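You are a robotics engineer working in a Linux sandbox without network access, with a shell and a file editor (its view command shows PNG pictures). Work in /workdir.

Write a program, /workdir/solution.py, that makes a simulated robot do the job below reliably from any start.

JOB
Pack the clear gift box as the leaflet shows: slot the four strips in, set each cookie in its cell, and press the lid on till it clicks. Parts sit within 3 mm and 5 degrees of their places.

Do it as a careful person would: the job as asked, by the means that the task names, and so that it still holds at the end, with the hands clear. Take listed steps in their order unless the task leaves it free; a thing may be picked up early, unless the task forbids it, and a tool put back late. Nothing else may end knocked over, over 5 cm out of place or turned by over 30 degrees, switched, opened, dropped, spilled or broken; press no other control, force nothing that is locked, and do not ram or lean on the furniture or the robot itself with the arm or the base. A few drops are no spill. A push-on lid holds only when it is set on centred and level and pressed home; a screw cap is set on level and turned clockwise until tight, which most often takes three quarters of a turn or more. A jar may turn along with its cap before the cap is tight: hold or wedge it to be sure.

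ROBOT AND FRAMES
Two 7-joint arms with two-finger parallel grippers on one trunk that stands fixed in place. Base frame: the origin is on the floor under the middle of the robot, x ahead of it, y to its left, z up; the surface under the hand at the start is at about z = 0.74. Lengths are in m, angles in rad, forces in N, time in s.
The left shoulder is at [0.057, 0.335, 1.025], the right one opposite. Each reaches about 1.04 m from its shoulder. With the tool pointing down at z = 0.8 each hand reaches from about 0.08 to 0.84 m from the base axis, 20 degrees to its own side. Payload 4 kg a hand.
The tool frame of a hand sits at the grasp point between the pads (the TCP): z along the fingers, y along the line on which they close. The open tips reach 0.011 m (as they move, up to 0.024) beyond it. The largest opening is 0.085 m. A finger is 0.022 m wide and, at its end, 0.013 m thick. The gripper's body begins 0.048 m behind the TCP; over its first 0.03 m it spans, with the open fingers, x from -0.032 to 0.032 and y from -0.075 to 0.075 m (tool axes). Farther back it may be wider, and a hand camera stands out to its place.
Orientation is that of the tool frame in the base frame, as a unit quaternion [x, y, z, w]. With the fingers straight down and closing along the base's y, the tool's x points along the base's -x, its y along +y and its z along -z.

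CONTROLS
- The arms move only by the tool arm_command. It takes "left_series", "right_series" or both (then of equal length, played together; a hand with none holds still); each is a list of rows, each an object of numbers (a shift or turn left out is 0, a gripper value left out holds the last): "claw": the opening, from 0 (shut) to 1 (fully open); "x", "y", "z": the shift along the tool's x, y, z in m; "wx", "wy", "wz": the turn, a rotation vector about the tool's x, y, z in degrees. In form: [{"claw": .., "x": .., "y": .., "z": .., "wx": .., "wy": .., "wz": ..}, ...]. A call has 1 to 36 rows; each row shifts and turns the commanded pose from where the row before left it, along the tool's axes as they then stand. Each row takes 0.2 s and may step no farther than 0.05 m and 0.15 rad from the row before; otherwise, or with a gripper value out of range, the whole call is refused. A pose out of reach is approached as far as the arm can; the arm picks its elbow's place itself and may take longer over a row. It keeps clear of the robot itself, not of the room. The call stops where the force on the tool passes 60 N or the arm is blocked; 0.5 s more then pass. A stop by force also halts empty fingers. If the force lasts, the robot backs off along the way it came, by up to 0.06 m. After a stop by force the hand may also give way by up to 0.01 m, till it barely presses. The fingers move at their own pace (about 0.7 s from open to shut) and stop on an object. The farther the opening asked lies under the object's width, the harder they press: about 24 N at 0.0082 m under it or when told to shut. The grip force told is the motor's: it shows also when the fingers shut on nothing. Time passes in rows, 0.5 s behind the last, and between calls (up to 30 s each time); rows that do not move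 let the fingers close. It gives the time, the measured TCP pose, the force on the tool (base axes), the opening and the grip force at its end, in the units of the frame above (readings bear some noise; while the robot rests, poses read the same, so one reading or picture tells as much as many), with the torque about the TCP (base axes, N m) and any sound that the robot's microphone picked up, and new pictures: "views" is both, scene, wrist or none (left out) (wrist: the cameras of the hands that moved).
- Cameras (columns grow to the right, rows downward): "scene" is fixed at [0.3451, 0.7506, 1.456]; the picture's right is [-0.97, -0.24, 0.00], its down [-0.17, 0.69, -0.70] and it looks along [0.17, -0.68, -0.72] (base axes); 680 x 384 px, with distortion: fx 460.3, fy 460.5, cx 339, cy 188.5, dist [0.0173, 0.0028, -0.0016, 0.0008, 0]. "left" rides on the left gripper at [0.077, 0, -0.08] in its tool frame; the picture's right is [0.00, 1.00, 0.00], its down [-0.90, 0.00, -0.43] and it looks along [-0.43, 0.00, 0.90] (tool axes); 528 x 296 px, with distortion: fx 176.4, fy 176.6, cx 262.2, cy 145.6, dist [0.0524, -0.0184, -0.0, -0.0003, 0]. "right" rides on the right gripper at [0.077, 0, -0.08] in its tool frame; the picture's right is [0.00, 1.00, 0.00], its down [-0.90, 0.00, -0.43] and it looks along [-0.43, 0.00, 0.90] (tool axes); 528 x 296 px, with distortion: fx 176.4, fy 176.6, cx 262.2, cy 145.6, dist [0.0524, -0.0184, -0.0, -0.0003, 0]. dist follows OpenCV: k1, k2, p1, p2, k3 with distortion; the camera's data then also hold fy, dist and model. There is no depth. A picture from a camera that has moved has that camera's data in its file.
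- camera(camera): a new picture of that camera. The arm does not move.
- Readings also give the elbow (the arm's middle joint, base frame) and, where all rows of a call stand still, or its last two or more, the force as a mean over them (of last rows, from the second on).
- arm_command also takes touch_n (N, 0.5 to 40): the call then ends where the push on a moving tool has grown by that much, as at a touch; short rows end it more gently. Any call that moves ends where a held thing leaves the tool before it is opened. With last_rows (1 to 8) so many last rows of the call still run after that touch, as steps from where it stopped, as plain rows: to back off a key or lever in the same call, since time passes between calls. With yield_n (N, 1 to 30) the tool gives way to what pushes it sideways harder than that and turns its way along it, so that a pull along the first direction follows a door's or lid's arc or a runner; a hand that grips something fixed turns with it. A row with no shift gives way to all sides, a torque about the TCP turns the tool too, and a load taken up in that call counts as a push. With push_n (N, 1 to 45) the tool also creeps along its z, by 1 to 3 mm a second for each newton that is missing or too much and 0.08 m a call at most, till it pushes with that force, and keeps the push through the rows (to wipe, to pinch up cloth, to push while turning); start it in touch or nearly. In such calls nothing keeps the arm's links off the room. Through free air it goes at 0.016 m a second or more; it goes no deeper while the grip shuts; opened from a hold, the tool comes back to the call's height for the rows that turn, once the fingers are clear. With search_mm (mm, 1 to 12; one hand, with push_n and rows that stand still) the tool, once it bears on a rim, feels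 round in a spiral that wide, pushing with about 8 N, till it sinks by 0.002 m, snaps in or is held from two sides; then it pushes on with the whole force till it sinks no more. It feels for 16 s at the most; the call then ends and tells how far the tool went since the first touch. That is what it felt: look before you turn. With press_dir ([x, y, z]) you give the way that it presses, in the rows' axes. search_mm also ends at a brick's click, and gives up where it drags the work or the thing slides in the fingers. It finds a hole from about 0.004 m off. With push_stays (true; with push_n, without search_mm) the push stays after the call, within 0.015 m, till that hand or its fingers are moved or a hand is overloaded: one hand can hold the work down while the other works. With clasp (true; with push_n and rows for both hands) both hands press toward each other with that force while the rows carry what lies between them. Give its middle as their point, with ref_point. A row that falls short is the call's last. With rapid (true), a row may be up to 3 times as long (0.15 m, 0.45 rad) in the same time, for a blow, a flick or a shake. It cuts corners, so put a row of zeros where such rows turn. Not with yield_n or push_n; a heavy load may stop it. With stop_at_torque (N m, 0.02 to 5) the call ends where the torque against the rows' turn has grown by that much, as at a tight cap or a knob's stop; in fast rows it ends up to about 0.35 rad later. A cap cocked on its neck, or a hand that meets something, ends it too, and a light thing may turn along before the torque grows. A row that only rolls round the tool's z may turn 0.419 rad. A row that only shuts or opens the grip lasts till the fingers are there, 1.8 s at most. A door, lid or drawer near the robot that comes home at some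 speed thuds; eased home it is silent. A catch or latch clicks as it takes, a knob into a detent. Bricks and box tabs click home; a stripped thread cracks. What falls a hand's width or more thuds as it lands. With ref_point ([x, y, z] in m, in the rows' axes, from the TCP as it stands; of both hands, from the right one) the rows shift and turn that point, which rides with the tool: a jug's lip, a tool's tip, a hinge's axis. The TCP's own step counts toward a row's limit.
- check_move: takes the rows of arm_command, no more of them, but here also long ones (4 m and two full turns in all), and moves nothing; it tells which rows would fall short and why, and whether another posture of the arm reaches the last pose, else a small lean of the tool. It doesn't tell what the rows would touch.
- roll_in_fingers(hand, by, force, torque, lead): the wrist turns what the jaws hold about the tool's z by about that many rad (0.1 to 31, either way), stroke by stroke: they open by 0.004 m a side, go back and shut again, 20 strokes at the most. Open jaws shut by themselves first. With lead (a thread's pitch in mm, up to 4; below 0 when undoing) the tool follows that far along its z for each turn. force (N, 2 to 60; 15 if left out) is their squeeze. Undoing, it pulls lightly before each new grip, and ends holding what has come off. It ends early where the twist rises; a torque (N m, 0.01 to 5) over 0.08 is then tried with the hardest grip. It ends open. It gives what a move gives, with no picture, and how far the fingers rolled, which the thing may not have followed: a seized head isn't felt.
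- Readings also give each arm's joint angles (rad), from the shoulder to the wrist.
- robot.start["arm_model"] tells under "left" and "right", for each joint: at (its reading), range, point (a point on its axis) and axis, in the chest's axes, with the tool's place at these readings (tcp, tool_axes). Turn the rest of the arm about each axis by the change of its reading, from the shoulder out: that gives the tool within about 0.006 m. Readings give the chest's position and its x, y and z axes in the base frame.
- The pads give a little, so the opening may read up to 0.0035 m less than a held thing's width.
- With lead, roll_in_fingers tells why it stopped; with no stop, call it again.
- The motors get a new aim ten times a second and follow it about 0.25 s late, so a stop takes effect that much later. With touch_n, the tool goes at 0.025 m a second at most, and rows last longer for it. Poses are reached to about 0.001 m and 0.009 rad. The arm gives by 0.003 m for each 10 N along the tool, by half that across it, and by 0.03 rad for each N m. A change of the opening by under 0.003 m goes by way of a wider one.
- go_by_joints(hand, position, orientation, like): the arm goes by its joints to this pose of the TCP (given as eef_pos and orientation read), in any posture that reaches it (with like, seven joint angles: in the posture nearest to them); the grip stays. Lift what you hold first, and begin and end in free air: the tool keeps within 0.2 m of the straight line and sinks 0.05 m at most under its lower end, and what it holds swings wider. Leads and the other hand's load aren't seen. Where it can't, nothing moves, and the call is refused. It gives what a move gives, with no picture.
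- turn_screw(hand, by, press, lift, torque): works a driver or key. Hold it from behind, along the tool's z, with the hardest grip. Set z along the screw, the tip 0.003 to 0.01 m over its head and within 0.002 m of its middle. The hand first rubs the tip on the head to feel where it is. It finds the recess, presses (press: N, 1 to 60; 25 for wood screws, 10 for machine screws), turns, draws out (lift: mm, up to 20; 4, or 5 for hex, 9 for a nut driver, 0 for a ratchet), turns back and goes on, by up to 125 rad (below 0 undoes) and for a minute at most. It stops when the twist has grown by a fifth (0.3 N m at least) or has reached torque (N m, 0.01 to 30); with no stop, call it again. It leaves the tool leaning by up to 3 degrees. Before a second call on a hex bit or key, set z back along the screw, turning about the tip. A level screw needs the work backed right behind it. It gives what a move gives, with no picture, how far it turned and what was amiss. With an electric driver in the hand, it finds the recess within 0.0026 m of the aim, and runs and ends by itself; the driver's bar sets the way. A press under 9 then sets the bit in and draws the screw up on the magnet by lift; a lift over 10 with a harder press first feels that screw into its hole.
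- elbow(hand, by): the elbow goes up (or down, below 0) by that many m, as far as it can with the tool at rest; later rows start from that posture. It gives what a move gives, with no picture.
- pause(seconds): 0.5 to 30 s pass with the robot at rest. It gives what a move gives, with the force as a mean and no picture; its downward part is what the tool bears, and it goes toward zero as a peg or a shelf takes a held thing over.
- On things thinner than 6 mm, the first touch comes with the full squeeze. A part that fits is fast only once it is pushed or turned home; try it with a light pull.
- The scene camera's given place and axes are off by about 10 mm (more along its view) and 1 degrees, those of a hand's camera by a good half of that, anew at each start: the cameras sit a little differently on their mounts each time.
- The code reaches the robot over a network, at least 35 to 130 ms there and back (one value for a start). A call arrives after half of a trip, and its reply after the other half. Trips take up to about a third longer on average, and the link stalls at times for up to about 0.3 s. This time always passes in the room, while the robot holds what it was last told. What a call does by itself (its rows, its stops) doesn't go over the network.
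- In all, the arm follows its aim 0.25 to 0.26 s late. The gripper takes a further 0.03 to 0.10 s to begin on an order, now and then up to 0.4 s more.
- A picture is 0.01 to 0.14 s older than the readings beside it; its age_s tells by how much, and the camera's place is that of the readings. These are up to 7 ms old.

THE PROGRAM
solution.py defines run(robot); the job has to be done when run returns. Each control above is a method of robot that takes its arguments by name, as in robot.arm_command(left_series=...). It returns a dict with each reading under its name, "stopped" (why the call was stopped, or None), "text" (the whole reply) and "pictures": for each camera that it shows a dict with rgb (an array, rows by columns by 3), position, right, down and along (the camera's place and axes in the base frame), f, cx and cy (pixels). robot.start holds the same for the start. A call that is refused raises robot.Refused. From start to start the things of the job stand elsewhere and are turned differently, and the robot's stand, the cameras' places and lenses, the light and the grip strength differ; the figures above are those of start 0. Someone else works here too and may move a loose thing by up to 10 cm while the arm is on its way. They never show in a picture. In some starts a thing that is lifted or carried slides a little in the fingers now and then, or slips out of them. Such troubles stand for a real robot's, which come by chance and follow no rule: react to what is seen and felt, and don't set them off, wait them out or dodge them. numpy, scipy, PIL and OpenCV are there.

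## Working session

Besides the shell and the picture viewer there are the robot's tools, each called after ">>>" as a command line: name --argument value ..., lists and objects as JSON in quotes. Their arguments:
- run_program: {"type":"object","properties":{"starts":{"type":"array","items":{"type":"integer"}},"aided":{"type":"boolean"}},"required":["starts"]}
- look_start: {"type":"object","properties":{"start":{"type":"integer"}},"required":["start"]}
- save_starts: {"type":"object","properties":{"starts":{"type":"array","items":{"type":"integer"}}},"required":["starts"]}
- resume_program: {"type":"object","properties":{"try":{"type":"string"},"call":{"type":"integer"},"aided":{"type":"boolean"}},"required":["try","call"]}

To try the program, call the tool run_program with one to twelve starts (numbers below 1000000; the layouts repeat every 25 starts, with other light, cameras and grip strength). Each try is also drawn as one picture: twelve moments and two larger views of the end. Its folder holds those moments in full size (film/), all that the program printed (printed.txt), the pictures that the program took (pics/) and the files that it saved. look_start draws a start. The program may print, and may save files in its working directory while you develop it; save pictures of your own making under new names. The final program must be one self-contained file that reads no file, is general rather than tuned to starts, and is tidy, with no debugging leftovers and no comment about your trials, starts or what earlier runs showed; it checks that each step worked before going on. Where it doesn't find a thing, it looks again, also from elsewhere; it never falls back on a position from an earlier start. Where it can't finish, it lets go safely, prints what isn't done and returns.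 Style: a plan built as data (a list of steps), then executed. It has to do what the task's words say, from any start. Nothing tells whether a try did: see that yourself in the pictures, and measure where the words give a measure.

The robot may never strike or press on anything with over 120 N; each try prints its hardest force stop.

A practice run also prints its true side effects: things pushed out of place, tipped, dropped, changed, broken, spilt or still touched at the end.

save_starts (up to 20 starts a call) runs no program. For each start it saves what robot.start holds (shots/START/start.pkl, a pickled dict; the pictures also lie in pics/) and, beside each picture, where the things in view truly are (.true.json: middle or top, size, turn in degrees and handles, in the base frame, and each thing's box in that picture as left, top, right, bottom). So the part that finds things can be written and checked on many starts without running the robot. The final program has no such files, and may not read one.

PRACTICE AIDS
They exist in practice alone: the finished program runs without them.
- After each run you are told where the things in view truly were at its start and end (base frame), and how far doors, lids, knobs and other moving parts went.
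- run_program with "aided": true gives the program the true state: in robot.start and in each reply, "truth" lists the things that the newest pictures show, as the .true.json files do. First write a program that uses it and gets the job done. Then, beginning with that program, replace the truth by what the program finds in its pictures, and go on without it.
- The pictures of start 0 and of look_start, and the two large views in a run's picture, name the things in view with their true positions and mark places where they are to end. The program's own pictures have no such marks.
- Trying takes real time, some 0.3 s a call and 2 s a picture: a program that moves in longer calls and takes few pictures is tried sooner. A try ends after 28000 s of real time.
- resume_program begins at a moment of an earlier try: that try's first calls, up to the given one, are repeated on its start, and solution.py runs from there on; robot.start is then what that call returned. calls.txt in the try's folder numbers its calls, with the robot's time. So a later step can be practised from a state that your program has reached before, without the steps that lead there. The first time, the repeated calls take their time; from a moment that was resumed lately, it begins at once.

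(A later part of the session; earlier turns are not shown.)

```bash
cd /workdir/dev; wc -l src/*.py wrap.py; cat src/a_core.py
```

```text
  450 src/a_core.py
   90 src/b_box.py
   87 src/c_strips.py
  134 src/d_cookies.py
   48 src/e_lid.py
  349 src/f_packer.py
   50 src/g_plan.py
   37 wrap.py
 1245 total
"""Pack the clear gift box: slot in four strips, set nine cookies, press on the lid.

A pose is [x, y, z, yaw, pitch, roll] in metres and radians.  For a hand, zero angles mean fingers
straight down with the camera behind them (toward -x); positive pitch points the fingers forward.
"""
from dataclasses import dataclass
from itertools import cycle, product
from typing import Callable

import cv2
import numpy as np
from scipy.ndimage import map_coordinates
from scipy.optimize import least_squares
from scipy.spatial.transform import Rotation

MM = 0.001
DEG = np.pi / 180
QUARTER = np.pi / 2
TABLE = 0.74

# The robot.
TOOL_AXES = np.diag([-1.0, 1.0, -1.0])
CAMERA_PLACE = np.array([-77, 0, 80]) * MM
CAMERA_TILT = 25.5 * DEG
CAMERA_AXES = np.array([[0, np.cos(CAMERA_TILT), np.sin(CAMERA_TILT)],
                        [1, 0, 0],
                        [0, np.sin(CAMERA_TILT), -np.cos(CAMERA_TILT)]])
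SHOULDER = np.array([0.06, 0.335, 1.025])
ARM_REACH = (0.255, 0.722)
WRIST_TO_TCP = 0.3095
WRIST_TURN = (5 * DEG, 285 * DEG)
POSTURE = [-0.4, 0.55, -0.7, 1.4, 0.35, 1.4, 1.1]
WIDEST = 85 * MM
TRAVEL = TABLE + 95 * MM


class Setback(Exception):
    """A step did not come off and has to be begun afresh."""


# ---------------------------------------------------------------- poses

def pose_of(x=0.0, y=0.0, z=0.0, yaw=0.0, pitch=0.0, roll=0.0):
    return np.array([x, y, z, yaw, pitch, roll], float)


def axes_of(pose):
    return Rotation.from_euler("ZYX", pose[3:6] * [1, -1, 1]).as_matrix()


def nearest_angle(angle, near, period=2 * np.pi):
    return angle + period * np.round((near - angle) / period)


def pose_from(place, axes, near_yaw=0.0):
    yaw, pitch, roll = Rotation.from_matrix(axes).as_euler("ZYX")
    return np.r_[place, nearest_angle(yaw, near_yaw), -pitch, roll]


def carry(pose, points):
    """Points given in a body's frame, in the frame in which its pose is given."""
    return pose[:3] + np.asarray(points) @ axes_of(pose).T


def local(pose, points):
    return (np.asarray(points) - pose[:3]) @ axes_of(pose)


def compose(first, second):
    return pose_from(carry(first, second[:3]), axes_of(first) @ axes_of(second), first[3] + second[3])


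def inverse(pose):
    return pose_from(local(pose, np.zeros(3)), axes_of(pose).T, -pose[3])


def at_height(pose, z):
    return np.r_[pose[:2], z, pose[3:]]


def apart(first, second):
    return float(np.hypot(*(first[:2] - second[:2])))


def block(*spans):
    """The corners of a block from its spans in x, y and z."""
    return np.array(list(product(*spans)), float)


def lathe(*profile):
    """The corners of a round body from its radii and heights in millimetres."""
    turns = np.linspace(0, 2 * np.pi, 36, endpoint=False)
    return np.array([(radius * np.cos(turn), radius * np.sin(turn), z) for radius, z in profile for turn in turns]) * MM


def fingertip(opening):
    """How far the fingertips reach beyond the TCP at an opening."""
    return np.sqrt((57 * MM) ** 2 - (opening / 2 - 6.5 * MM) ** 2) - 32.9 * MM


# ---------------------------------------------------------------- pictures

class View:
    """A picture of a hand's camera, and the geometry that ties it to the room."""

    def __init__(self, picture, tool, opening, mount):
        self.rgb = cv2.GaussianBlur(np.float32(picture["rgb"]), (0, 0), 0.6)
        self.focal = np.array([picture["f"], picture.get("fy", picture["f"])])
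        self.middle = np.array([picture["cx"], picture["cy"]])
        self.distortion = np.array(picture.get("dist", np.zeros(5)))
        self.tool, self.opening = tool, opening
        self.remount(mount)
        self.clear = self.beside_fingers()

    def remount(self, mount):
        """Place the camera; mount is its shift and turn from the nominal seat on the hand."""
        self.mount = mount
        self.eye = carry(self.tool, CAMERA_PLACE + mount[:3])
        self.axes = axes_of(self.tool) @ Rotation.from_rotvec(mount[3:]).as_matrix() @ CAMERA_AXES

    def slopes(self, points):
        seen = (points - self.eye) @ self.axes
        return seen[..., :2] / np.maximum(seen[..., 2:], 1e-3)

    def pixels(self, points):
        x, y = np.moveaxis(np.clip(self.slopes(points), -1.8, 1.8), -1, 0)
        k1, k2, p1, p2, k3 = self.distortion
        r2 = np.minimum(x * x + y * y, 3.3)
        gain = 1 + r2 * (k1 + r2 * (k2 + r2 * k3))
        bent = [x * gain + 2 * p1 * x * y + p2 * (r2 + 2 * x * x),
                y * gain + 2 * p2 * x * y + p1 * (r2 + 2 * y * y)]
        return np.stack(bent, -1) * self.focal + self.middle

    def beside_fingers(self):
        """A mask of the pixels that the hand's own fingers leave free."""
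        mask = np.ones(self.rgb.shape[:2], np.float32)
        inner, tip = self.opening / 2, -fingertip(self.opening)
        parts = [((-12, 12), (0, 14), (0, 40)), ((-14, 14), (1, 19), (36, 62)), ((-13, 13), (10, 33), (45, 62)),
                 ((-18, 18), (1 - 0.4 * inner / MM, 24), (62, 85)), ((-11, 11), (24, 62), (63, 85))]
        for part, side in product(parts, (1, -1)):
            corners = (block(*part) * MM + [0, inner, tip]) * [1, side, 1]
            hull = cv2.convexHull(np.int32(np.round(self.pixels(carry(self.tool, corners)))))
            cv2.fillConvexPoly(mask, hull, 0)
        mask[:2] = mask[-2:] = mask[:, :2] = mask[:, -2:] = 0
        return mask

    def colours(self, pixels):
        """The colours at pixels, and whether each lies in the free part of the picture."""
        where = [pixels[..., 1], pixels[..., 0]]
        rgb = [map_coordinates(self.rgb[..., k], where, order=1, mode="nearest") for k in range(3)]
        return np.stack(rgb, -1), map_coordinates(self.clear, where, order=0) > 0.5

    def chart(self, pose, half, step):
        """The picture laid on the x-y plane of a pose: colours, free mask and the grid's points."""
        ticks = np.arange(-round(half / step), round(half / step) + 1) * step
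        x, y = np.meshgrid(ticks, ticks, indexing="ij")
        points = carry(pose, np.dstack([x, y, 0 * x]))
        pixels = np.float32(self.pixels(points))
        rgb = cv2.remap(self.rgb, pixels, None, cv2.INTER_LINEAR, borderMode=cv2.BORDER_REPLICATE)
        return rgb, cv2.remap(self.clear, pixels, None, cv2.INTER_NEAREST) > 0.5, points


@dataclass
class Shape:
    """A convex thing: its corners, how its edge stands out, and which of its outline is usable."""
    corners: np.ndarray
    contrast: Callable
    usable: Callable = None


def outline(view, shape, pose):
    """Points of the body along its outline in a view, their pixels and outward normals."""
    slopes = view.slopes(carry(pose, shape.corners))
    ring = cv2.convexHull(np.float32(slopes), returnPoints=False).ravel()
    ring = np.r_[ring, ring[0]]
    run = np.r_[0, np.cumsum(np.linalg.norm(np.diff(slopes[ring], axis=0), axis=1))] * view.focal[0]
    stations = np.linspace(0, run[-1], int(np.clip(run[-1] / 2, 24, 400)), endpoint=False) + 0.5
    points, ahead = (np.stack([np.interp(at, run, axis) for axis in shape.corners[ring].T], -1)
                     for at in (stations, stations + 0.1))
    pixels = view.pixels(carry(pose, points))
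    along = view.pixels(carry(pose, ahead)) - pixels
    normals = along[:, ::-1] * [1, -1] / (np.linalg.norm(along, axis=1, keepdims=True) + 1e-12)
    keep = view.colours(pixels)[1]
    if shape.usable:
        keep &= shape.usable(points, local(pose, view.eye))
    return points[keep], pixels[keep], normals[keep]


def find_edges(view, shape, pose, reach):
    """Search up to reach pixels across the expected outline for the thing's edge."""
    points, pixels, normals = outline(view, shape, pose)
    steps = np.arange(-reach - 1, reach + 1.1, 0.25)
    colours, free = view.colours(pixels[:, None] + steps[:, None] * normals[:, None])
    strength = shape.contrast(colours[:, :-8], colours[:, 8:]) * (free[:, :-8] & free[:, 8:])
    steps, best = steps[4:-4], strength.argmax(1)
    peak = strength.max(1, keepdims=True)
    weights = np.maximum(strength - 0.6 * peak, 0) * (abs(steps - steps[best, None]) < 2) + 1e-12
    edges = pixels + (weights @ steps / weights.sum(1))[:, None] * normals
    found = (peak[:, 0] > 1) & (best > 0) & (best < len(steps) - 1)
    return points[found], edges[found], normals[found], len(points)


def fit(views, shapes, guess, spread, reaches=(8, 4, 2.5)):
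    """Fit a pose to the edges of a thing's shapes; gives it and the share of their outline that agrees.

    spread says how far the pose may be from the guess, in the thing's own axes (0: not at all).
    With six more numbers in it, the views' camera mount is fitted as well.
    """
    spread = np.array(spread, float)
    loose, mount, pairs = spread > 0, views[0].mount, list(product(views, shapes))

    def pose_at(scaled):
        change = np.zeros(len(spread))
        change[loose] = scaled * spread[loose]
        if len(change) > 6:
            for view in views:
                view.remount(mount + change[6:])
        return compose(guess, change[:6])

    def misses(scaled):
        pose = pose_at(scaled)
        return np.concatenate([((view.pixels(carry(pose, points)) - edges) * normals).sum(1)
                               for (view, _), (points, edges, normals, _) in zip(pairs, seen)])

    scaled = np.zeros(loose.sum())
    for reach in reaches:
        seen = [find_edges(view, shape, pose_at(scaled), reach) for view, shape in pairs]
        scaled = least_squares(lambda s: np.r_[misses(s), 0.3 * s], scaled, f_scale=0.5,
                               loss="soft_l1" if reach > 4 else "cauchy").x
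    expected = max(sum(item[3] for item in seen), 20)
    return pose_at(scaled), (abs(misses(scaled)) < 1).sum() / expected


# ---------------------------------------------------------------- hands

def row_between(before, after):
    shift = local(before, after[:3]) @ TOOL_AXES
    turn = Rotation.from_matrix(axes_of(before).T @ axes_of(after)).as_rotvec() @ TOOL_AXES
    return dict(zip(("x", "y", "z", "wx", "wy", "wz"), np.r_[shift, turn / DEG].tolist()))


def subdivide(corners, step):
    """The poses along straight lines through some corners, a row apart."""
    poses = [corners[0]]
    for corner in corners[1:]:
        change = corner - poses[-1]
        count = max(np.linalg.norm(change[:3]) / step, np.hypot(change[3], np.hypot(*change[4:])) / 0.131, 1e-9)
        poses += list(np.linspace(poses[-1], corner, int(np.ceil(count)) + 1)[1:])
    return poses


@dataclass
class Load:
    """What a hand carries, and the hand's pose when it took it."""
    name: str
    width: float
    source: np.ndarray


class Hand:
    """One arm: its readings, its moves and its camera."""

    def __init__(self, robot, name):
        self.robot, self.name = robot, name
        self.side = 1 if name == "left" else -1
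        self.shoulder = SHOULDER * [1, self.side, 1]
        self.mount = np.zeros(6)
        self.level = 0.0
        self.biases = []
        self.load = None
        self.read(robot.start, 0.0)
        self.aim = self.pose.copy()

    def read(self, reply, near_yaw):
        place = np.array(reply[self.name + "_eef_pos"]) - [0, 0, self.level]
        axes = Rotation.from_quat(reply[self.name + "_orientation"]).as_matrix() @ TOOL_AXES
        self.pose = pose_from(place, axes, near_yaw)
        self.opening = reply[self.name + "_grip_width"]
        self.force = np.array(reply[self.name + "_wrist_force"])
        self.torque = np.array(reply[self.name + "_wrist_torque"])
        self.stopped = reply["stopped"]
        self.reply = reply

    def bearing(self, place):
        return np.arctan2(*(place[:2] - self.shoulder[:2])[::-1])

    def turn(self, pose):
        """How far the wrist is turned from the end of its range toward the other end."""
        return self.side * (pose[3] - self.bearing(pose))

    def overreach(self, pose):
        """How much too far from the shoulder the wrist is at a pose; below 0, how much too near."""
        distance = np.linalg.norm(carry(pose, [0, 0, WRIST_TO_TCP]) - self.shoulder)
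        return distance - np.clip(distance, *ARM_REACH)

    def reaches(self, pose):
        return not self.overreach(pose) and WRIST_TURN[0] <= self.turn(pose) <= WRIST_TURN[1]

    def leaning(self, pose):
        """A pose with the hand leant over as far as the reach demands, up to ten degrees."""
        away = self.bearing(pose) - pose[3]
        for _ in range(50):
            pose = pose + np.sign(self.overreach(pose)) * 0.2 * DEG * pose_of(pitch=np.cos(away), roll=np.sin(away))
        return pose

    def within_reach(self, pose):
        """A pose shifted level, toward the shoulder or away from it, as far as the reach demands."""
        away = self.bearing(carry(pose, [0, 0, WRIST_TO_TCP]))
        while self.overreach(pose):
            pose = pose - np.sign(self.overreach(pose)) * MM * pose_of(np.cos(away), np.sin(away))
        return pose

    def yaws(self, place, yaw, period):
        """The yaws alike to one, by a period, that the wrist can take at a place; nearest first."""
        alike = nearest_angle(yaw, self.pose[3], period) + period * np.arange(-48, 49)
        turns = self.side * (alike - self.bearing(place))
        alike = alike[(turns >= WRIST_TURN[0]) & (turns <= WRIST_TURN[1])]
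        return sorted(alike, key=lambda angle: abs(angle - self.pose[3]))

    def viewpoint(self, spot, height, yaw, pitch=0.0, roll=0.0):
        """The pose with the camera at a height over a spot, or as near to it as the reach allows."""
        pose = pose_of(*spot[:2], TABLE + height, yaw, pitch, roll)
        return self.within_reach(np.r_[carry(pose, -CAMERA_PLACE), pose[3:]])

    def command(self, rows, near_yaw, **options):
        self.read(self.robot.arm_command(**{self.name + "_series": rows}, **options), near_yaw)

    def move(self, *targets, opening=None, step=0.04, **options):
        """Go through poses in straight lines, easing out at the end; True unless the arm was stopped."""
        poses = subdivide([self.aim, *targets], step)
        poses[1:-1] = [self.within_reach(pose) if pose[2] > TRAVEL - 6 * MM else pose for pose in poses[1:-1]]
        poses = subdivide(poses, 1.2 * step)
        last = poses[-1] - poses[-2]
        tail = min(3 * MM / (np.linalg.norm(last[:3]) + 1e-9), 0.5)
        poses[-1:] = np.linspace(poses[-1] - tail * last, poses[-1], 7)
        rows = [row_between(before, after) for before, after in zip(poses, poses[1:])]
        if opening is not None:
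            rows[0]["claw"] = float(opening / WIDEST)
        for first in range(0, len(rows), 36):
            self.command(rows[first:first + 36], poses[first:first + 37][-1][3], **options)
            if self.stopped:
                break
        self.follow(np.array(poses))
        return not self.stopped

    def follow(self, path):
        """Keep track of the pose that the arm aims at, from which the next rows will count."""
        if self.stopped and "row's line" in self.stopped:
            path = np.linspace(path[:-1], path[1:], 30).reshape(-1, 6)
            self.aim = path[np.linalg.norm(path[:, :3] - self.pose[:3], axis=1).argmin()]
        elif self.stopped or np.linalg.norm((self.pose - path[-1])[:3]) > 8 * MM:
            self.aim = self.pose.copy()
        else:
            self.aim = path[-1] + (self.pose - path[-1]) * [0.4, 0.4, 0.4, 0.12, 0.12, 0.12]

    def go(self, *targets, **options):
        for way in (targets, targets[-1:]):
            if not self.move(*way, **options):
                raise Setback(f"the {self.name} arm was stopped: {self.stopped}")
            if np.linalg.norm((self.pose - targets[-1])[:3]) < 4 * MM:
                return
            print("DEV short", np.round((self.pose - targets[-1])[:3] * 1000, 1))
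        raise Setback(f"the {self.name} arm fell short")

    def travel(self, target, **options):
        """Go to a pose by way of the height at which the fingers clear everything."""
        stops = [at_height(self.aim, TRAVEL)] if self.aim[2] < TRAVEL - 5 * MM else []
        stops += [at_height(target, TRAVEL)] if target[2] < TRAVEL - 5 * MM else []
        self.go(*map(self.leaning, stops), target, **options)

    def rise(self):
        if self.aim[2] < TRAVEL - 5 * MM:
            self.go(self.leaning(at_height(self.aim, TRAVEL)), step=0.02)

    def lower(self, pose, z, touch, step=1.5 * MM):
        """Go down over a pose to a height, stopping at a touch; gives how far above it the hand ends."""
        if not self.move(at_height(pose, z), step=step, touch_n=touch) and "row's line" not in self.stopped:
            raise Setback(f"the {self.name} arm was stopped: {self.stopped}")
        return self.pose[2] - z

    def grip(self, opening):
        self.command([{"claw": float(opening / WIDEST)}], self.pose[3])

    def holds(self):
        return self.load is not None and abs(self.opening - self.load.width) < min(self.load.width / 2, 5 * MM)

    def check_load(self):
        if not self.holds():
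            raise Setback(f"the {self.load.name} is not between the fingers")

    def take(self, name, grasp, width):
        """Come down on a thing, close the fingers on it and lift it."""
        if self.lower(grasp, grasp[2], touch=3, step=4 * MM) > 5 * MM:
            raise Setback(f"the fingers met something beside the {name}")
        self.grip(0)
        print("DEV take", name, f(self.pose - grasp), self.opening, self.force)
        self.load = Load(name, width, self.aim.copy())
        self.check_load()
        self.rise()

    def release(self, opening):
        self.load = None
        self.grip(opening)
        self.rise()

    def put_back(self):
        """Set the load down where it was taken from."""
        source = self.load.source
        for _ in range(3):
            self.travel(self.leaning(at_height(source, source[2] + 30 * MM)))
            if self.lower(source, source[2] - 2 * MM, touch=4, step=3 * MM) < 9 * MM:
                break
        self.release(self.opening + 12 * MM)

    def back_off(self):
        """After a setback: get clear, with open fingers unless they still carry their load."""
        if not self.holds():
            self.release(min(self.opening + 10 * MM, WIDEST))
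        self.rise()

    def look(self):
        picture = self.robot.camera(camera=self.name)["pictures"][self.name]
        given = np.array([picture["right"], picture["down"], picture["along"]]).T
        tool = pose_from(self.pose[:3], given @ CAMERA_AXES.T, self.pose[3])
        self.biases.append(picture["position"] - carry(tool, CAMERA_PLACE) - [0, 0, self.level])
        tool[:3] += (self.biases[-1] - np.mean(self.biases, axis=0)) / 2
        return View(picture, tool, self.opening, self.mount)

    def look_down(self, spot, height, opening=WIDEST):
        """A view from straight above a spot, with the least turn of the wrist that gets there."""
        poses = [self.viewpoint(spot, height, yaw, pitch * DEG)
                 for pitch in (-10, -20, -30) for yaw in self.yaws(spot, self.pose[3], 15 * DEG)]
        poses = [pose for pose in poses if self.reaches(pose)]
        self.travel(min(poses, key=lambda pose: round(apart(carry(pose, CAMERA_PLACE), spot), 3)),
                    opening=None if self.load else opening)
        return self.look()

    def take_posture(self):
        pose = pose_of(0.52, self.side * 0.33, 1.0, self.side * QUARTER, -15 * DEG)
        turned = Rotation.from_matrix(axes_of(pose) @ TOOL_AXES).as_quat()
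        self.read(self.robot.go_by_joints(hand=self.name, position=pose[:3].tolist(),
                                          orientation=turned.tolist(), like=POSTURE), pose[3])
        self.aim = self.pose.copy()

    def park(self):
        pose = pose_of(0.36, self.side * 0.49 + 0.03, 1.0, self.side * QUARTER)
        if apart(self.pose, pose) > 0.02:
            self.travel(pose)
```

```bash
cd /workdir/dev; cat src/f_packer.py src/g_plan.py wrap.py
```

```text
# ---------------------------------------------------------------- the work

LOOKOUTS = [np.array(spot) for spot in product((0.38, 0.64), (-0.22, -0.02, 0.18, 0.38))]
SURVEY = [(np.array(spot), height) for height, spots in (
    (0.3, [(0.38, -0.02), (0.38, -0.22), (0.64, -0.22), (0.64, -0.02), (0.68, 0.14), (0.38, 0.18)]),
    (0.24, [(x, y) for y in (0.06, -0.12, -0.3) for x in (0.3, 0.51, 0.72)])) for spot in spots]
ENTRY_SHIFTS = np.array([0, 0, 0.7, -0.7, 0, 1.4, -1.4, 0.7, -0.7, 2, -2]) * MM


def f(p): return np.r_[(p[:3]*1000).round(1),(p[3:]/DEG).round(1)]  # DEV


class Packer:
    """The steps of the job, and what has been seen of the table so far."""

    def __init__(self, robot):
        self.left, self.right = Hand(robot, "left"), Hand(robot, "right")
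        self.hand = self.left
        self.box = pose_of(*np.mean(LOOKOUTS, axis=0), FLOOR)
        self.strips = []
        self.rack = None
        self.survey = cycle(SURVEY)
        self.sightings = {kind: [] for kind in COOKIES}
        self.waist = None

    def use(self, hand):
        """Make a hand the working one, with the other out of its way."""
        if hand is not self.hand:
            self.hand.park()
            self.hand = hand
        return hand

    def search(self, name, first, spot):
        """Look from a place, then from the lookouts round about, until a thing is spotted."""
        for place in [first] + sorted(LOOKOUTS, key=lambda lookout: apart(lookout, first)):
            found = spot(self.hand.look_down(place, 0.3), place)
            if found is not None:
                return found
        raise Setback(f"no {name} was found")

    def take_postures(self):
        for hand in (self.right, self.left):
            hand.take_posture()
            hand.grip(WIDEST)
            hand.park()

    def withdraw(self):
        """Put back whatever is still held, and take the hands away."""
        for hand in (self.left, self.right):
            if hand.load:
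                self.use(hand).put_back()
        self.hand.park()

    # ------------------------------------------------------------ the box

    def find_box(self):
        self.box = self.search("box", self.box, lambda view, around: spot_box(view, around, self.box[3], self.strips))

    def calibrate(self, name):
        self.use(getattr(self, name))
        self.find_box()
        if not calibrate(self.hand, self.box):
            raise Setback("the views of the box disagree")

    def see_box(self, yaw=None):
        """Measure the box's pose afresh; gives the view."""
        hand = self.hand
        for _ in range(3):
            if yaw is None:
                view = hand.look_down(self.box, 0.235)
            else:
                hand.travel(hand.viewpoint(carry(pose_of(*self.box[:3], yaw), [-0.045, 0, 0]), 0.21, yaw))
                view = hand.look()
            box = fit_box(view, self.box, self.strips)
            if box is not None:
                self.box = box
                return view
            self.find_box()
        raise Setback("the box could not be measured")

    def box_stands(self, view):
        """Whether a close view shows the box where it was measured."""
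        shapes = self.strips if len(self.strips) > 2 else [BOX]
        box, agreement = fit([view], shapes, self.box, [0.005, 0.005, 0, 0.05, 0, 0], (4, 2.5))
        print("DEV stands", f(box - self.box)[[0, 1, 3]], round(agreement, 2))
        return agreement > 0.68 and apart(box, self.box) < 3.5 * MM

    # ------------------------------------------------------------ strips

    def choose_strip(self, near, up):
        """Look across the strips that stand near a pose for one with its notches the right way."""
        if near is None:
            return None
        hand = self.hand
        bearing = hand.bearing(near)
        yaw = max(nearest_angle(near[3] + QUARTER, bearing, np.pi), bearing + 10 * DEG)
        for back in (0.07, 0.13, 0.19, 0.02):
            spot = carry(pose_of(*near[:3], yaw), [-back, 0, 0])
            hand.travel(hand.viewpoint(spot, 0.2, yaw, 12 * DEG), opening=WIDEST)
            view = hand.look()
            for strip in sorted(red_bars(view, near), key=lambda bar: apart(bar, view.eye)):
                if not in_box(self.box, strip[:3], 25 * MM) and notches_up(view, strip) == up:
                    return strip
        return None

    def pick_strip(self, up):
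        hand = self.hand
        strip = self.choose_strip(self.rack, up)
        if strip is None:
            strip = self.search("strip", self.box + pose_of(0.1, 0.05),
                                lambda view, _: self.choose_strip(spot_strip(view, self.box), up))
        strip[3] = hand.yaws(strip, strip[3], np.pi)[0]
        self.rack = strip
        hand.travel(hand.leaning(compose(strip, pose_of(z=32 * MM))), opening=STRIP_OPENING)
        strip, agreement = fit([hand.look()], [STRIP], strip, [0.005, 0.005, 0, 0.05, 0, 0], (10, 5, 2.5))
        print("DEV strip", f(strip), round(agreement, 2))
        if agreement < 0.5:
            raise Setback("the strip is no longer where it was seen")
        hand.take("strip", hand.leaning(compose(strip, inverse(STRIP_HELD))), STRIP_WIDTH)

    def strip_in_hand(self, view):
        self.hand.check_load()
        strip, agreement = fit([view], [STRIP], compose(view.tool, STRIP_HELD), [0.005, 0.002, 0, 0.02, 0, 0], (10, 5, 2.5))
        print("DEV held", f(compose(inverse(view.tool), strip)), round(agreement, 2))
        return compose(inverse(view.tool), strip)

    def feel_home(self, home):
        """Lower the strip, shifting along it while it catches on the rim or a notch; False if it never goes in."""
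        hand, entry = self.hand, home[2] + RIM - FLOOR
        for shift in ENTRY_SHIFTS:
            pose = compose(home, pose_of(shift))
            hand.go(at_height(pose, max(hand.aim[2], entry) + 3 * MM), step=4 * MM)
            hand.lower(pose, entry - 5 * MM, touch=2, step=MM)
            print("DEV entry", f(hand.pose - home), hand.stopped is not None)
            if not hand.stopped:
                gap = hand.lower(pose, home[2] - 4 * MM, touch=4) - 4 * MM
                print("DEV home", f(hand.pose - home), hand.force)
                if gap < 7 * MM:
                    return True
        return False

    def slot_strip(self, up, turn, side):
        """Slot a strip with its notches up or down into the grooves on one side of the box's middle."""
        hand = self.use(self.left)
        if not hand.load:
            self.pick_strip(up)
        yaw = hand.yaws(self.box, self.box[3] + turn, np.pi)[0]
        held = self.strip_in_hand(self.see_box(yaw))
        seat = compose(self.box, groove(turn, side))
        seat[3] = nearest_angle(seat[3], yaw, np.pi)
        hand.go(at_height(compose(seat, inverse(held)), RIM + STRIP_HEIGHT + 18 * MM), step=0.02)
        view = hand.look()
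        held = self.strip_in_hand(view)
        if not self.box_stands(view):
            raise Setback("the box has shifted")
        if not self.feel_home(compose(seat, inverse(held))):
            hand.put_back()
            raise Setback("the strip does not go into its grooves")
        self.strips.append(slotted(turn, side))
        hand.release(14 * MM)

    def press_strip(self, turn, side):
        """Press on a slotted strip with a fingertip, and feel that it is down."""
        hand = self.hand
        top = compose(self.box, groove(turn, side))
        top[3] = nearest_angle(top[3], hand.pose[3], np.pi)
        top = compose(top, pose_of(0, 6 * MM, fingertip(0)))
        hand.travel(at_height(top, top[2] + 14 * MM), opening=0)
        gap = hand.lower(top, top[2] - 4 * MM, touch=5) - 4 * MM
        print("DEV pressed", round(gap * 1000, 1), hand.force)
        if abs(gap) > 2.5 * MM:
            hand.rise()
            self.see_box()
            raise Setback("the strip's top is not at its height")

    # ------------------------------------------------------------ cookies

    def sight(self, kind, cookie, agreement):
        """Note where a cookie was seen; the surest sighting comes last."""
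        known = [item for item in self.sightings[kind] if apart(item[0], cookie) > 0.025]
        self.sightings[kind] = sorted(known + [(cookie, agreement)], key=lambda item: item[1])

    def survey_cookies(self):
        """Look for cookies from the next lookout."""
        spot, height = next(self.survey)
        view = self.use(self.right if spot[1] < 0.1 else self.left).look_down(spot, height)
        for kind in COOKIES:
            for cookie, agreement in spot_cookies(view, kind, self.box, 0.8 * height):
                self.sight(kind, cookie, agreement)
        print("DEV sightings", spot, {k[0]: [f(c)[:2].round().astype(int).tolist() for c, a in v] for k, v in self.sightings.items()})

    def find_cookie(self, kind, seat):
        """Bring the better hand over a cookie of a kind; gives the cookie's pose and the view of it."""
        for _ in range(len(SURVEY) + 1):
            while self.sightings[kind]:
                cookie, _ = self.sightings[kind].pop()
                hand = self.use(max((self.left, self.right), key=lambda h: (least_pitch(h, cookie, seat), h is self.hand)))
                for _ in range(3):
                    view = hand.look_down(cookie, 0.2, COOKIE_OPENING)
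                    near = spot_cookies(view, kind, self.box, 0.15)
                    if not near:
                        break
                    cookie, agreement = min(near, key=lambda item: apart(item[0], view.eye))
                    print("DEV cookie", kind, hand.name, f(cookie)[:2], round(agreement, 2))
                    if apart(cookie, view.eye) < 0.015 and agreement > 0.7:
                        self.sight(kind, cookie, 2.0)
                        return cookie, view
            self.survey_cookies()
        raise Setback(f"no {kind} cookie was found")

    def pick_cookie(self, kind, seat):
        cookie, view = self.find_cookie(kind, seat)
        hand = self.hand
        least = least_pitch(hand, cookie, seat)
        choices = [(clutter(view, cookie, yaw) - 0.02 * pitch + 0.001 * abs(yaw - hand.pose[3]), yaw, pitch)
                   for pitch in PINCH_PITCHES[PINCH_PITCHES <= least][:3] if np.isfinite(least)
                   for yaw in pinch_yaws(hand, cookie, pitch)]
        if not choices:
            raise Setback(f"the {kind} cookie is out of reach")
        _, yaw, pitch = min(choices)
        waist = at_height(cookie, TABLE + COOKIE_WAIST)[:3]
        grasp = pinch_pose(waist, yaw, pitch)
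        hand.travel(at_height(grasp, grasp[2] + 35 * MM))
        again, agreement = fit_cookie(hand.look(), kind, cookie)
        print("DEV hover", round(pitch / DEG), round(min(choices)[0], 3), f(again - cookie)[:2], round(agreement, 2))
        if agreement < 0.4 or apart(again, cookie) > 5 * MM:
            raise Setback(f"the {kind} cookie is no longer where it was seen")
        hand.take(f"{kind} cookie", grasp, COOKIE_WIDTH)
        self.waist = local(hand.load.source, waist) * [1, 0, 1]

    def seat(self, cell):
        return compose(self.box, pose_of(*np.array(cell) * CELL))

    def set_cookie(self, kind, cell):
        """Set a cookie of a kind into a cell of the box."""
        if not self.hand.load:
            self.pick_cookie(kind, self.seat(cell))
        hand, seat = self.hand, self.seat(cell)
        pitch = hand.load.source[4]
        poses = [release_pose(self.box, seat, yaw, pitch, self.waist) for yaw in pinch_yaws(hand, seat, pitch)]
        if not poses:
            hand.put_back()
            raise Setback("the cell is out of reach")
        pose = min(poses, key=lambda pose: pose[2] + 0.001 * abs(pose[3] - hand.pose[3]))
        hand.travel(at_height(pose, pose[2] + 22 * MM), step=0.025)
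        view = hand.look()
        hand.check_load()
        if not self.box_stands(view):
            measured = self.box
            self.see_box()
            if apart(self.box, measured) > MM:
                raise Setback("the box has shifted")
            hand.travel(at_height(pose, pose[2] + 22 * MM), step=0.025)
        gap = hand.lower(pose, pose[2], touch=3, step=4 * MM)
        print("DEV drop", cell, round((pose[2] - FLOOR) * 1000), f(hand.pose - pose), hand.stopped is not None)
        if gap > 4 * MM:
            raise Setback("the cookie met something over its cell")
        self.sightings[kind].pop()
        hand.release(42 * MM)

    def measure_cookie(self, view, kind, cell):
        """The pose of the cookie in a cell, from a view of the box or else from right over the cell."""
        for height in (0.2, 0.17, 0.23, None):
            cookie, agreement = fit_cookie(view, kind, self.seat(cell))
            print("DEV landed", cell, f(cookie - self.seat(cell))[:2], round(agreement, 2))
            if agreement > 0.5:
                return cookie
            if height:
                view = self.hand.look_down(self.seat(cell), height)
        raise Setback(f"no upright {kind} cookie shows in its cell")

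    def slide_cookie(self, cookie, seat):
        """Lay the fingertips on a cookie's dome and slide it to the middle of its cell."""
        way = np.r_[seat[:2] - cookie[:2], np.zeros(4)]
        start = compose(seat, pose_of(*np.clip(local(seat, cookie[:3])[:2], -2.5 * MM, 2.5 * MM),
                                      COOKIE_HEIGHT + fingertip(SLIDE_OPENING)))
        hand = self.use(min((self.hand, self.left, self.right), key=lambda h: abs(h.overreach(at_height(start, TRAVEL)))))
        start[3] = hand.yaws(start, np.arctan2(way[1], way[0]) + QUARTER, np.pi)[0]
        hand.travel(hand.leaning(at_height(start, start[2] + 12 * MM)), opening=SLIDE_OPENING)
        start = hand.leaning(start)
        gap = hand.lower(start, start[2] - 4 * MM, touch=2, step=MM) - 4 * MM
        print("DEV slide", f(way)[:2], round(gap * 1000, 1), hand.stopped is not None)
        if hand.stopped and gap < 4 * MM:
            pressed = hand.aim - pose_of(z=0.8 * MM)
            hand.go(pressed, pressed + way, step=MM)
        hand.go(hand.aim + pose_of(z=6 * MM), step=2 * MM)

    def centre_cookies(self, slack, *cells):
        """See that the cookies in some cells sit in the middle of them, and slide those that do not."""
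        for _ in range(3):
            view = self.see_box()
            cookies = [(self.measure_cookie(view, kind, cell), self.seat(cell)) for kind, cell in cells]
            astray = [pair for pair in cookies if apart(*pair) > slack]
            if not astray:
                return
            for cookie, seat in astray:
                self.slide_cookie(cookie, seat)
        raise Setback("a cookie does not stay in the middle of its cell")

    # ------------------------------------------------------------ the lid

    def pick_lid(self):
        hand = self.hand
        lid = self.search("lid", self.box + pose_of(0, 0.2), lambda view, around: spot_lid(view, around, self.box))
        lid[3] = hand.yaws(lid, lid[3], QUARTER)[0]
        hand.travel(hand.viewpoint(carry(lid, [-0.04, 0, 0]), 0.2, lid[3]), opening=45 * MM)
        lid = fit([hand.look()], [LID], lid, [0.005, 0.005, 0, 0.05, 0, 0])[0]
        hand.travel(compose(lid, pose_of(z=0.06)))
        lid, agreement = fit([hand.look()], [LID], lid, [0.005, 0.005, 0, 0.05, 0, 0])
        print("DEV lid", f(lid), round(agreement, 2))
        if agreement < 0.5:
            raise Setback("the lid is no longer where it was seen")
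        hand.take("lid", compose(lid, inverse(LID_HELD)), KNOB_WIDTH)

    def lid_in_hand(self, view):
        self.hand.check_load()
        lid, agreement = fit([view], [LID], compose(view.tool, LID_HELD), [0.005, 0.002, 0.003, 0.03, 0.03, 0])
        print("DEV held", f(compose(inverse(view.tool), lid)), round(agreement, 2))
        return compose(inverse(view.tool), lid)

    def press_lid(self):
        """Set the lid on the box and press until it clicks."""
        self.use(self.right if self.left.load else self.left)
        self.see_box()
        hand = self.use(self.left)
        if not hand.load:
            self.pick_lid()
        seat = pose_of(*self.box[:2], LID_HOME, hand.yaws(self.box, self.box[3], QUARTER)[0])
        hand.travel(at_height(seat, TRAVEL), step=0.025)
        view = hand.look()
        home = compose(seat, inverse(self.lid_in_hand(view)))
        if not self.box_stands(view):
            raise Setback("the box has shifted")
        hand.go(at_height(home, home[2] + 13 * MM), step=0.01)
        self.lid_in_hand(hand.look())  # DEV
        gap = hand.lower(home, home[2] - 3 * MM, touch=3, step=MM) - 3 * MM
        print("DEV lid touch", f(hand.pose - home), hand.reply.get("heard"))
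        if gap > 4.5 * MM:
            raise Setback("the lid rests on the rim")
        for force in (14, 22, 32):
            hand.lower(home, hand.aim[2] - 20 * MM, touch=force, step=MM)
            print("DEV lid press", force, f(hand.pose - home), hand.force, hand.reply.get("heard"))
            if hand.reply.get("heard"):
                hand.release(45 * MM)
                hand.look()  # DEV
                return
        raise Setback("the lid does not click")


# ---------------------------------------------------------------- the plan

@dataclass
class Step:
    title: str
    action: Callable
    arguments: tuple = ()


STRIPS = [("near strip, notches up", True, QUARTER, 1), ("far strip, notches up", True, QUARTER, -1),
          ("left strip, notches down", False, 0.0, 1), ("right strip, notches down", False, 0.0, -1)]
CELLS = [("white", (0, 0)),
         *(("yellow", cell) for cell in ((1, 0), (0, 1), (-1, 0), (0, -1))),
         *(("brown", cell) for cell in ((1, 1), (-1, 1), (1, -1), (-1, -1)))]
ATTEMPTS = 5

PLAN = [
    Step("bring the arms into posture", Packer.take_postures),
    *(Step(f"measure the {name} camera on the box", Packer.calibrate, (name,)) for name in ("right", "left")),
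    *(step for name, up, turn, side in STRIPS for step in (
        Step(f"slot in the {name}", Packer.slot_strip, (up, turn, side)),
        Step(f"press down the {name}", Packer.press_strip, (turn, side)))),
    *(step for kind, cell in CELLS for step in (
        Step(f"set a {kind} cookie in cell {cell}", Packer.set_cookie, (kind, cell)),
        Step(f"centre the cookie in cell {cell}", Packer.centre_cookies, (1.7 * MM, (kind, cell))))),
    Step("check all cookies", Packer.centre_cookies, (2 * MM, *CELLS)),
    Step("press the lid on", Packer.press_lid),
]


def carry_out(packer, step, failures):
    """Do one step, beginning it afresh after each setback; False if it cannot be done."""
    for attempt in range(ATTEMPTS):
        try:
            if attempt:
                packer.hand.back_off()
            step.action(packer, *step.arguments)
            return True
        except failures as failure:
            print(f"{step.title}: {failure}")
    return False


def run(robot):
    packer, failures, steps = Packer(robot), (Setback, robot.Refused), list(PLAN)
    while steps and carry_out(packer, steps[0], failures):
        print("DEV done", steps[0].title)
        steps.pop(0)
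    carry_out(packer, Step("take the hands away", Packer.withdraw), failures)
    print("Not done: " + "; ".join(step.title for step in steps) if steps else "The box is packed and shut.")


# ---- development wrapper: logs every call and view
import pickle as _pickle, traceback as _traceback, builtins as _b
np.set_printoptions(precision=4, suppress=True, linewidth=200)
_run = run
_VIEWS, _CALLS, _LINES = [], [], []
def print(*a):
    line = " ".join(map(str, a))
    _LINES.append(f"{len(_CALLS):3d} " + line.replace("DEV ", ""))
    if not line.startswith("DEV"):
        _b.print(len(_CALLS), line[:150])
_look = Hand.look
def _logged_look(self):
    view = _look(self)
    rep = _CALLS[-1][2]
    _VIEWS.append(dict(n=len(_CALLS), hand=self.name, tool=view.tool.copy(), opening=view.opening, mount=view.mount.copy(),
                       pic=rep["pictures"][self.name], truth=rep.get("truth"),
                       where=[f.name for f in _traceback.extract_stack()[-6:-1]]))
    return view
Hand.look = _logged_look
class _Robot:
    def __init__(self, robot):
        self._robot, self.start, self.Refused = robot, robot.start, robot.Refused
    def __getattr__(self, name):
        def call(**kw):
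            rep = getattr(self._robot, name)(**kw)
            _CALLS.append((name, kw, rep))
            if rep.get("heard"): print("DEV HEARD", rep["heard"])
            return rep
        return call
def run(robot):
    try:
        _run(_Robot(robot))
    finally:
        open("dev.txt", "w").write("\n".join(_LINES) + "\n")
        _pickle.dump(dict(views=_VIEWS, calls=[(n, k, {a: b for a, b in r.items() if a != "pictures"}) for n, k, r in _CALLS]), open("log.pkl", "wb"))
```

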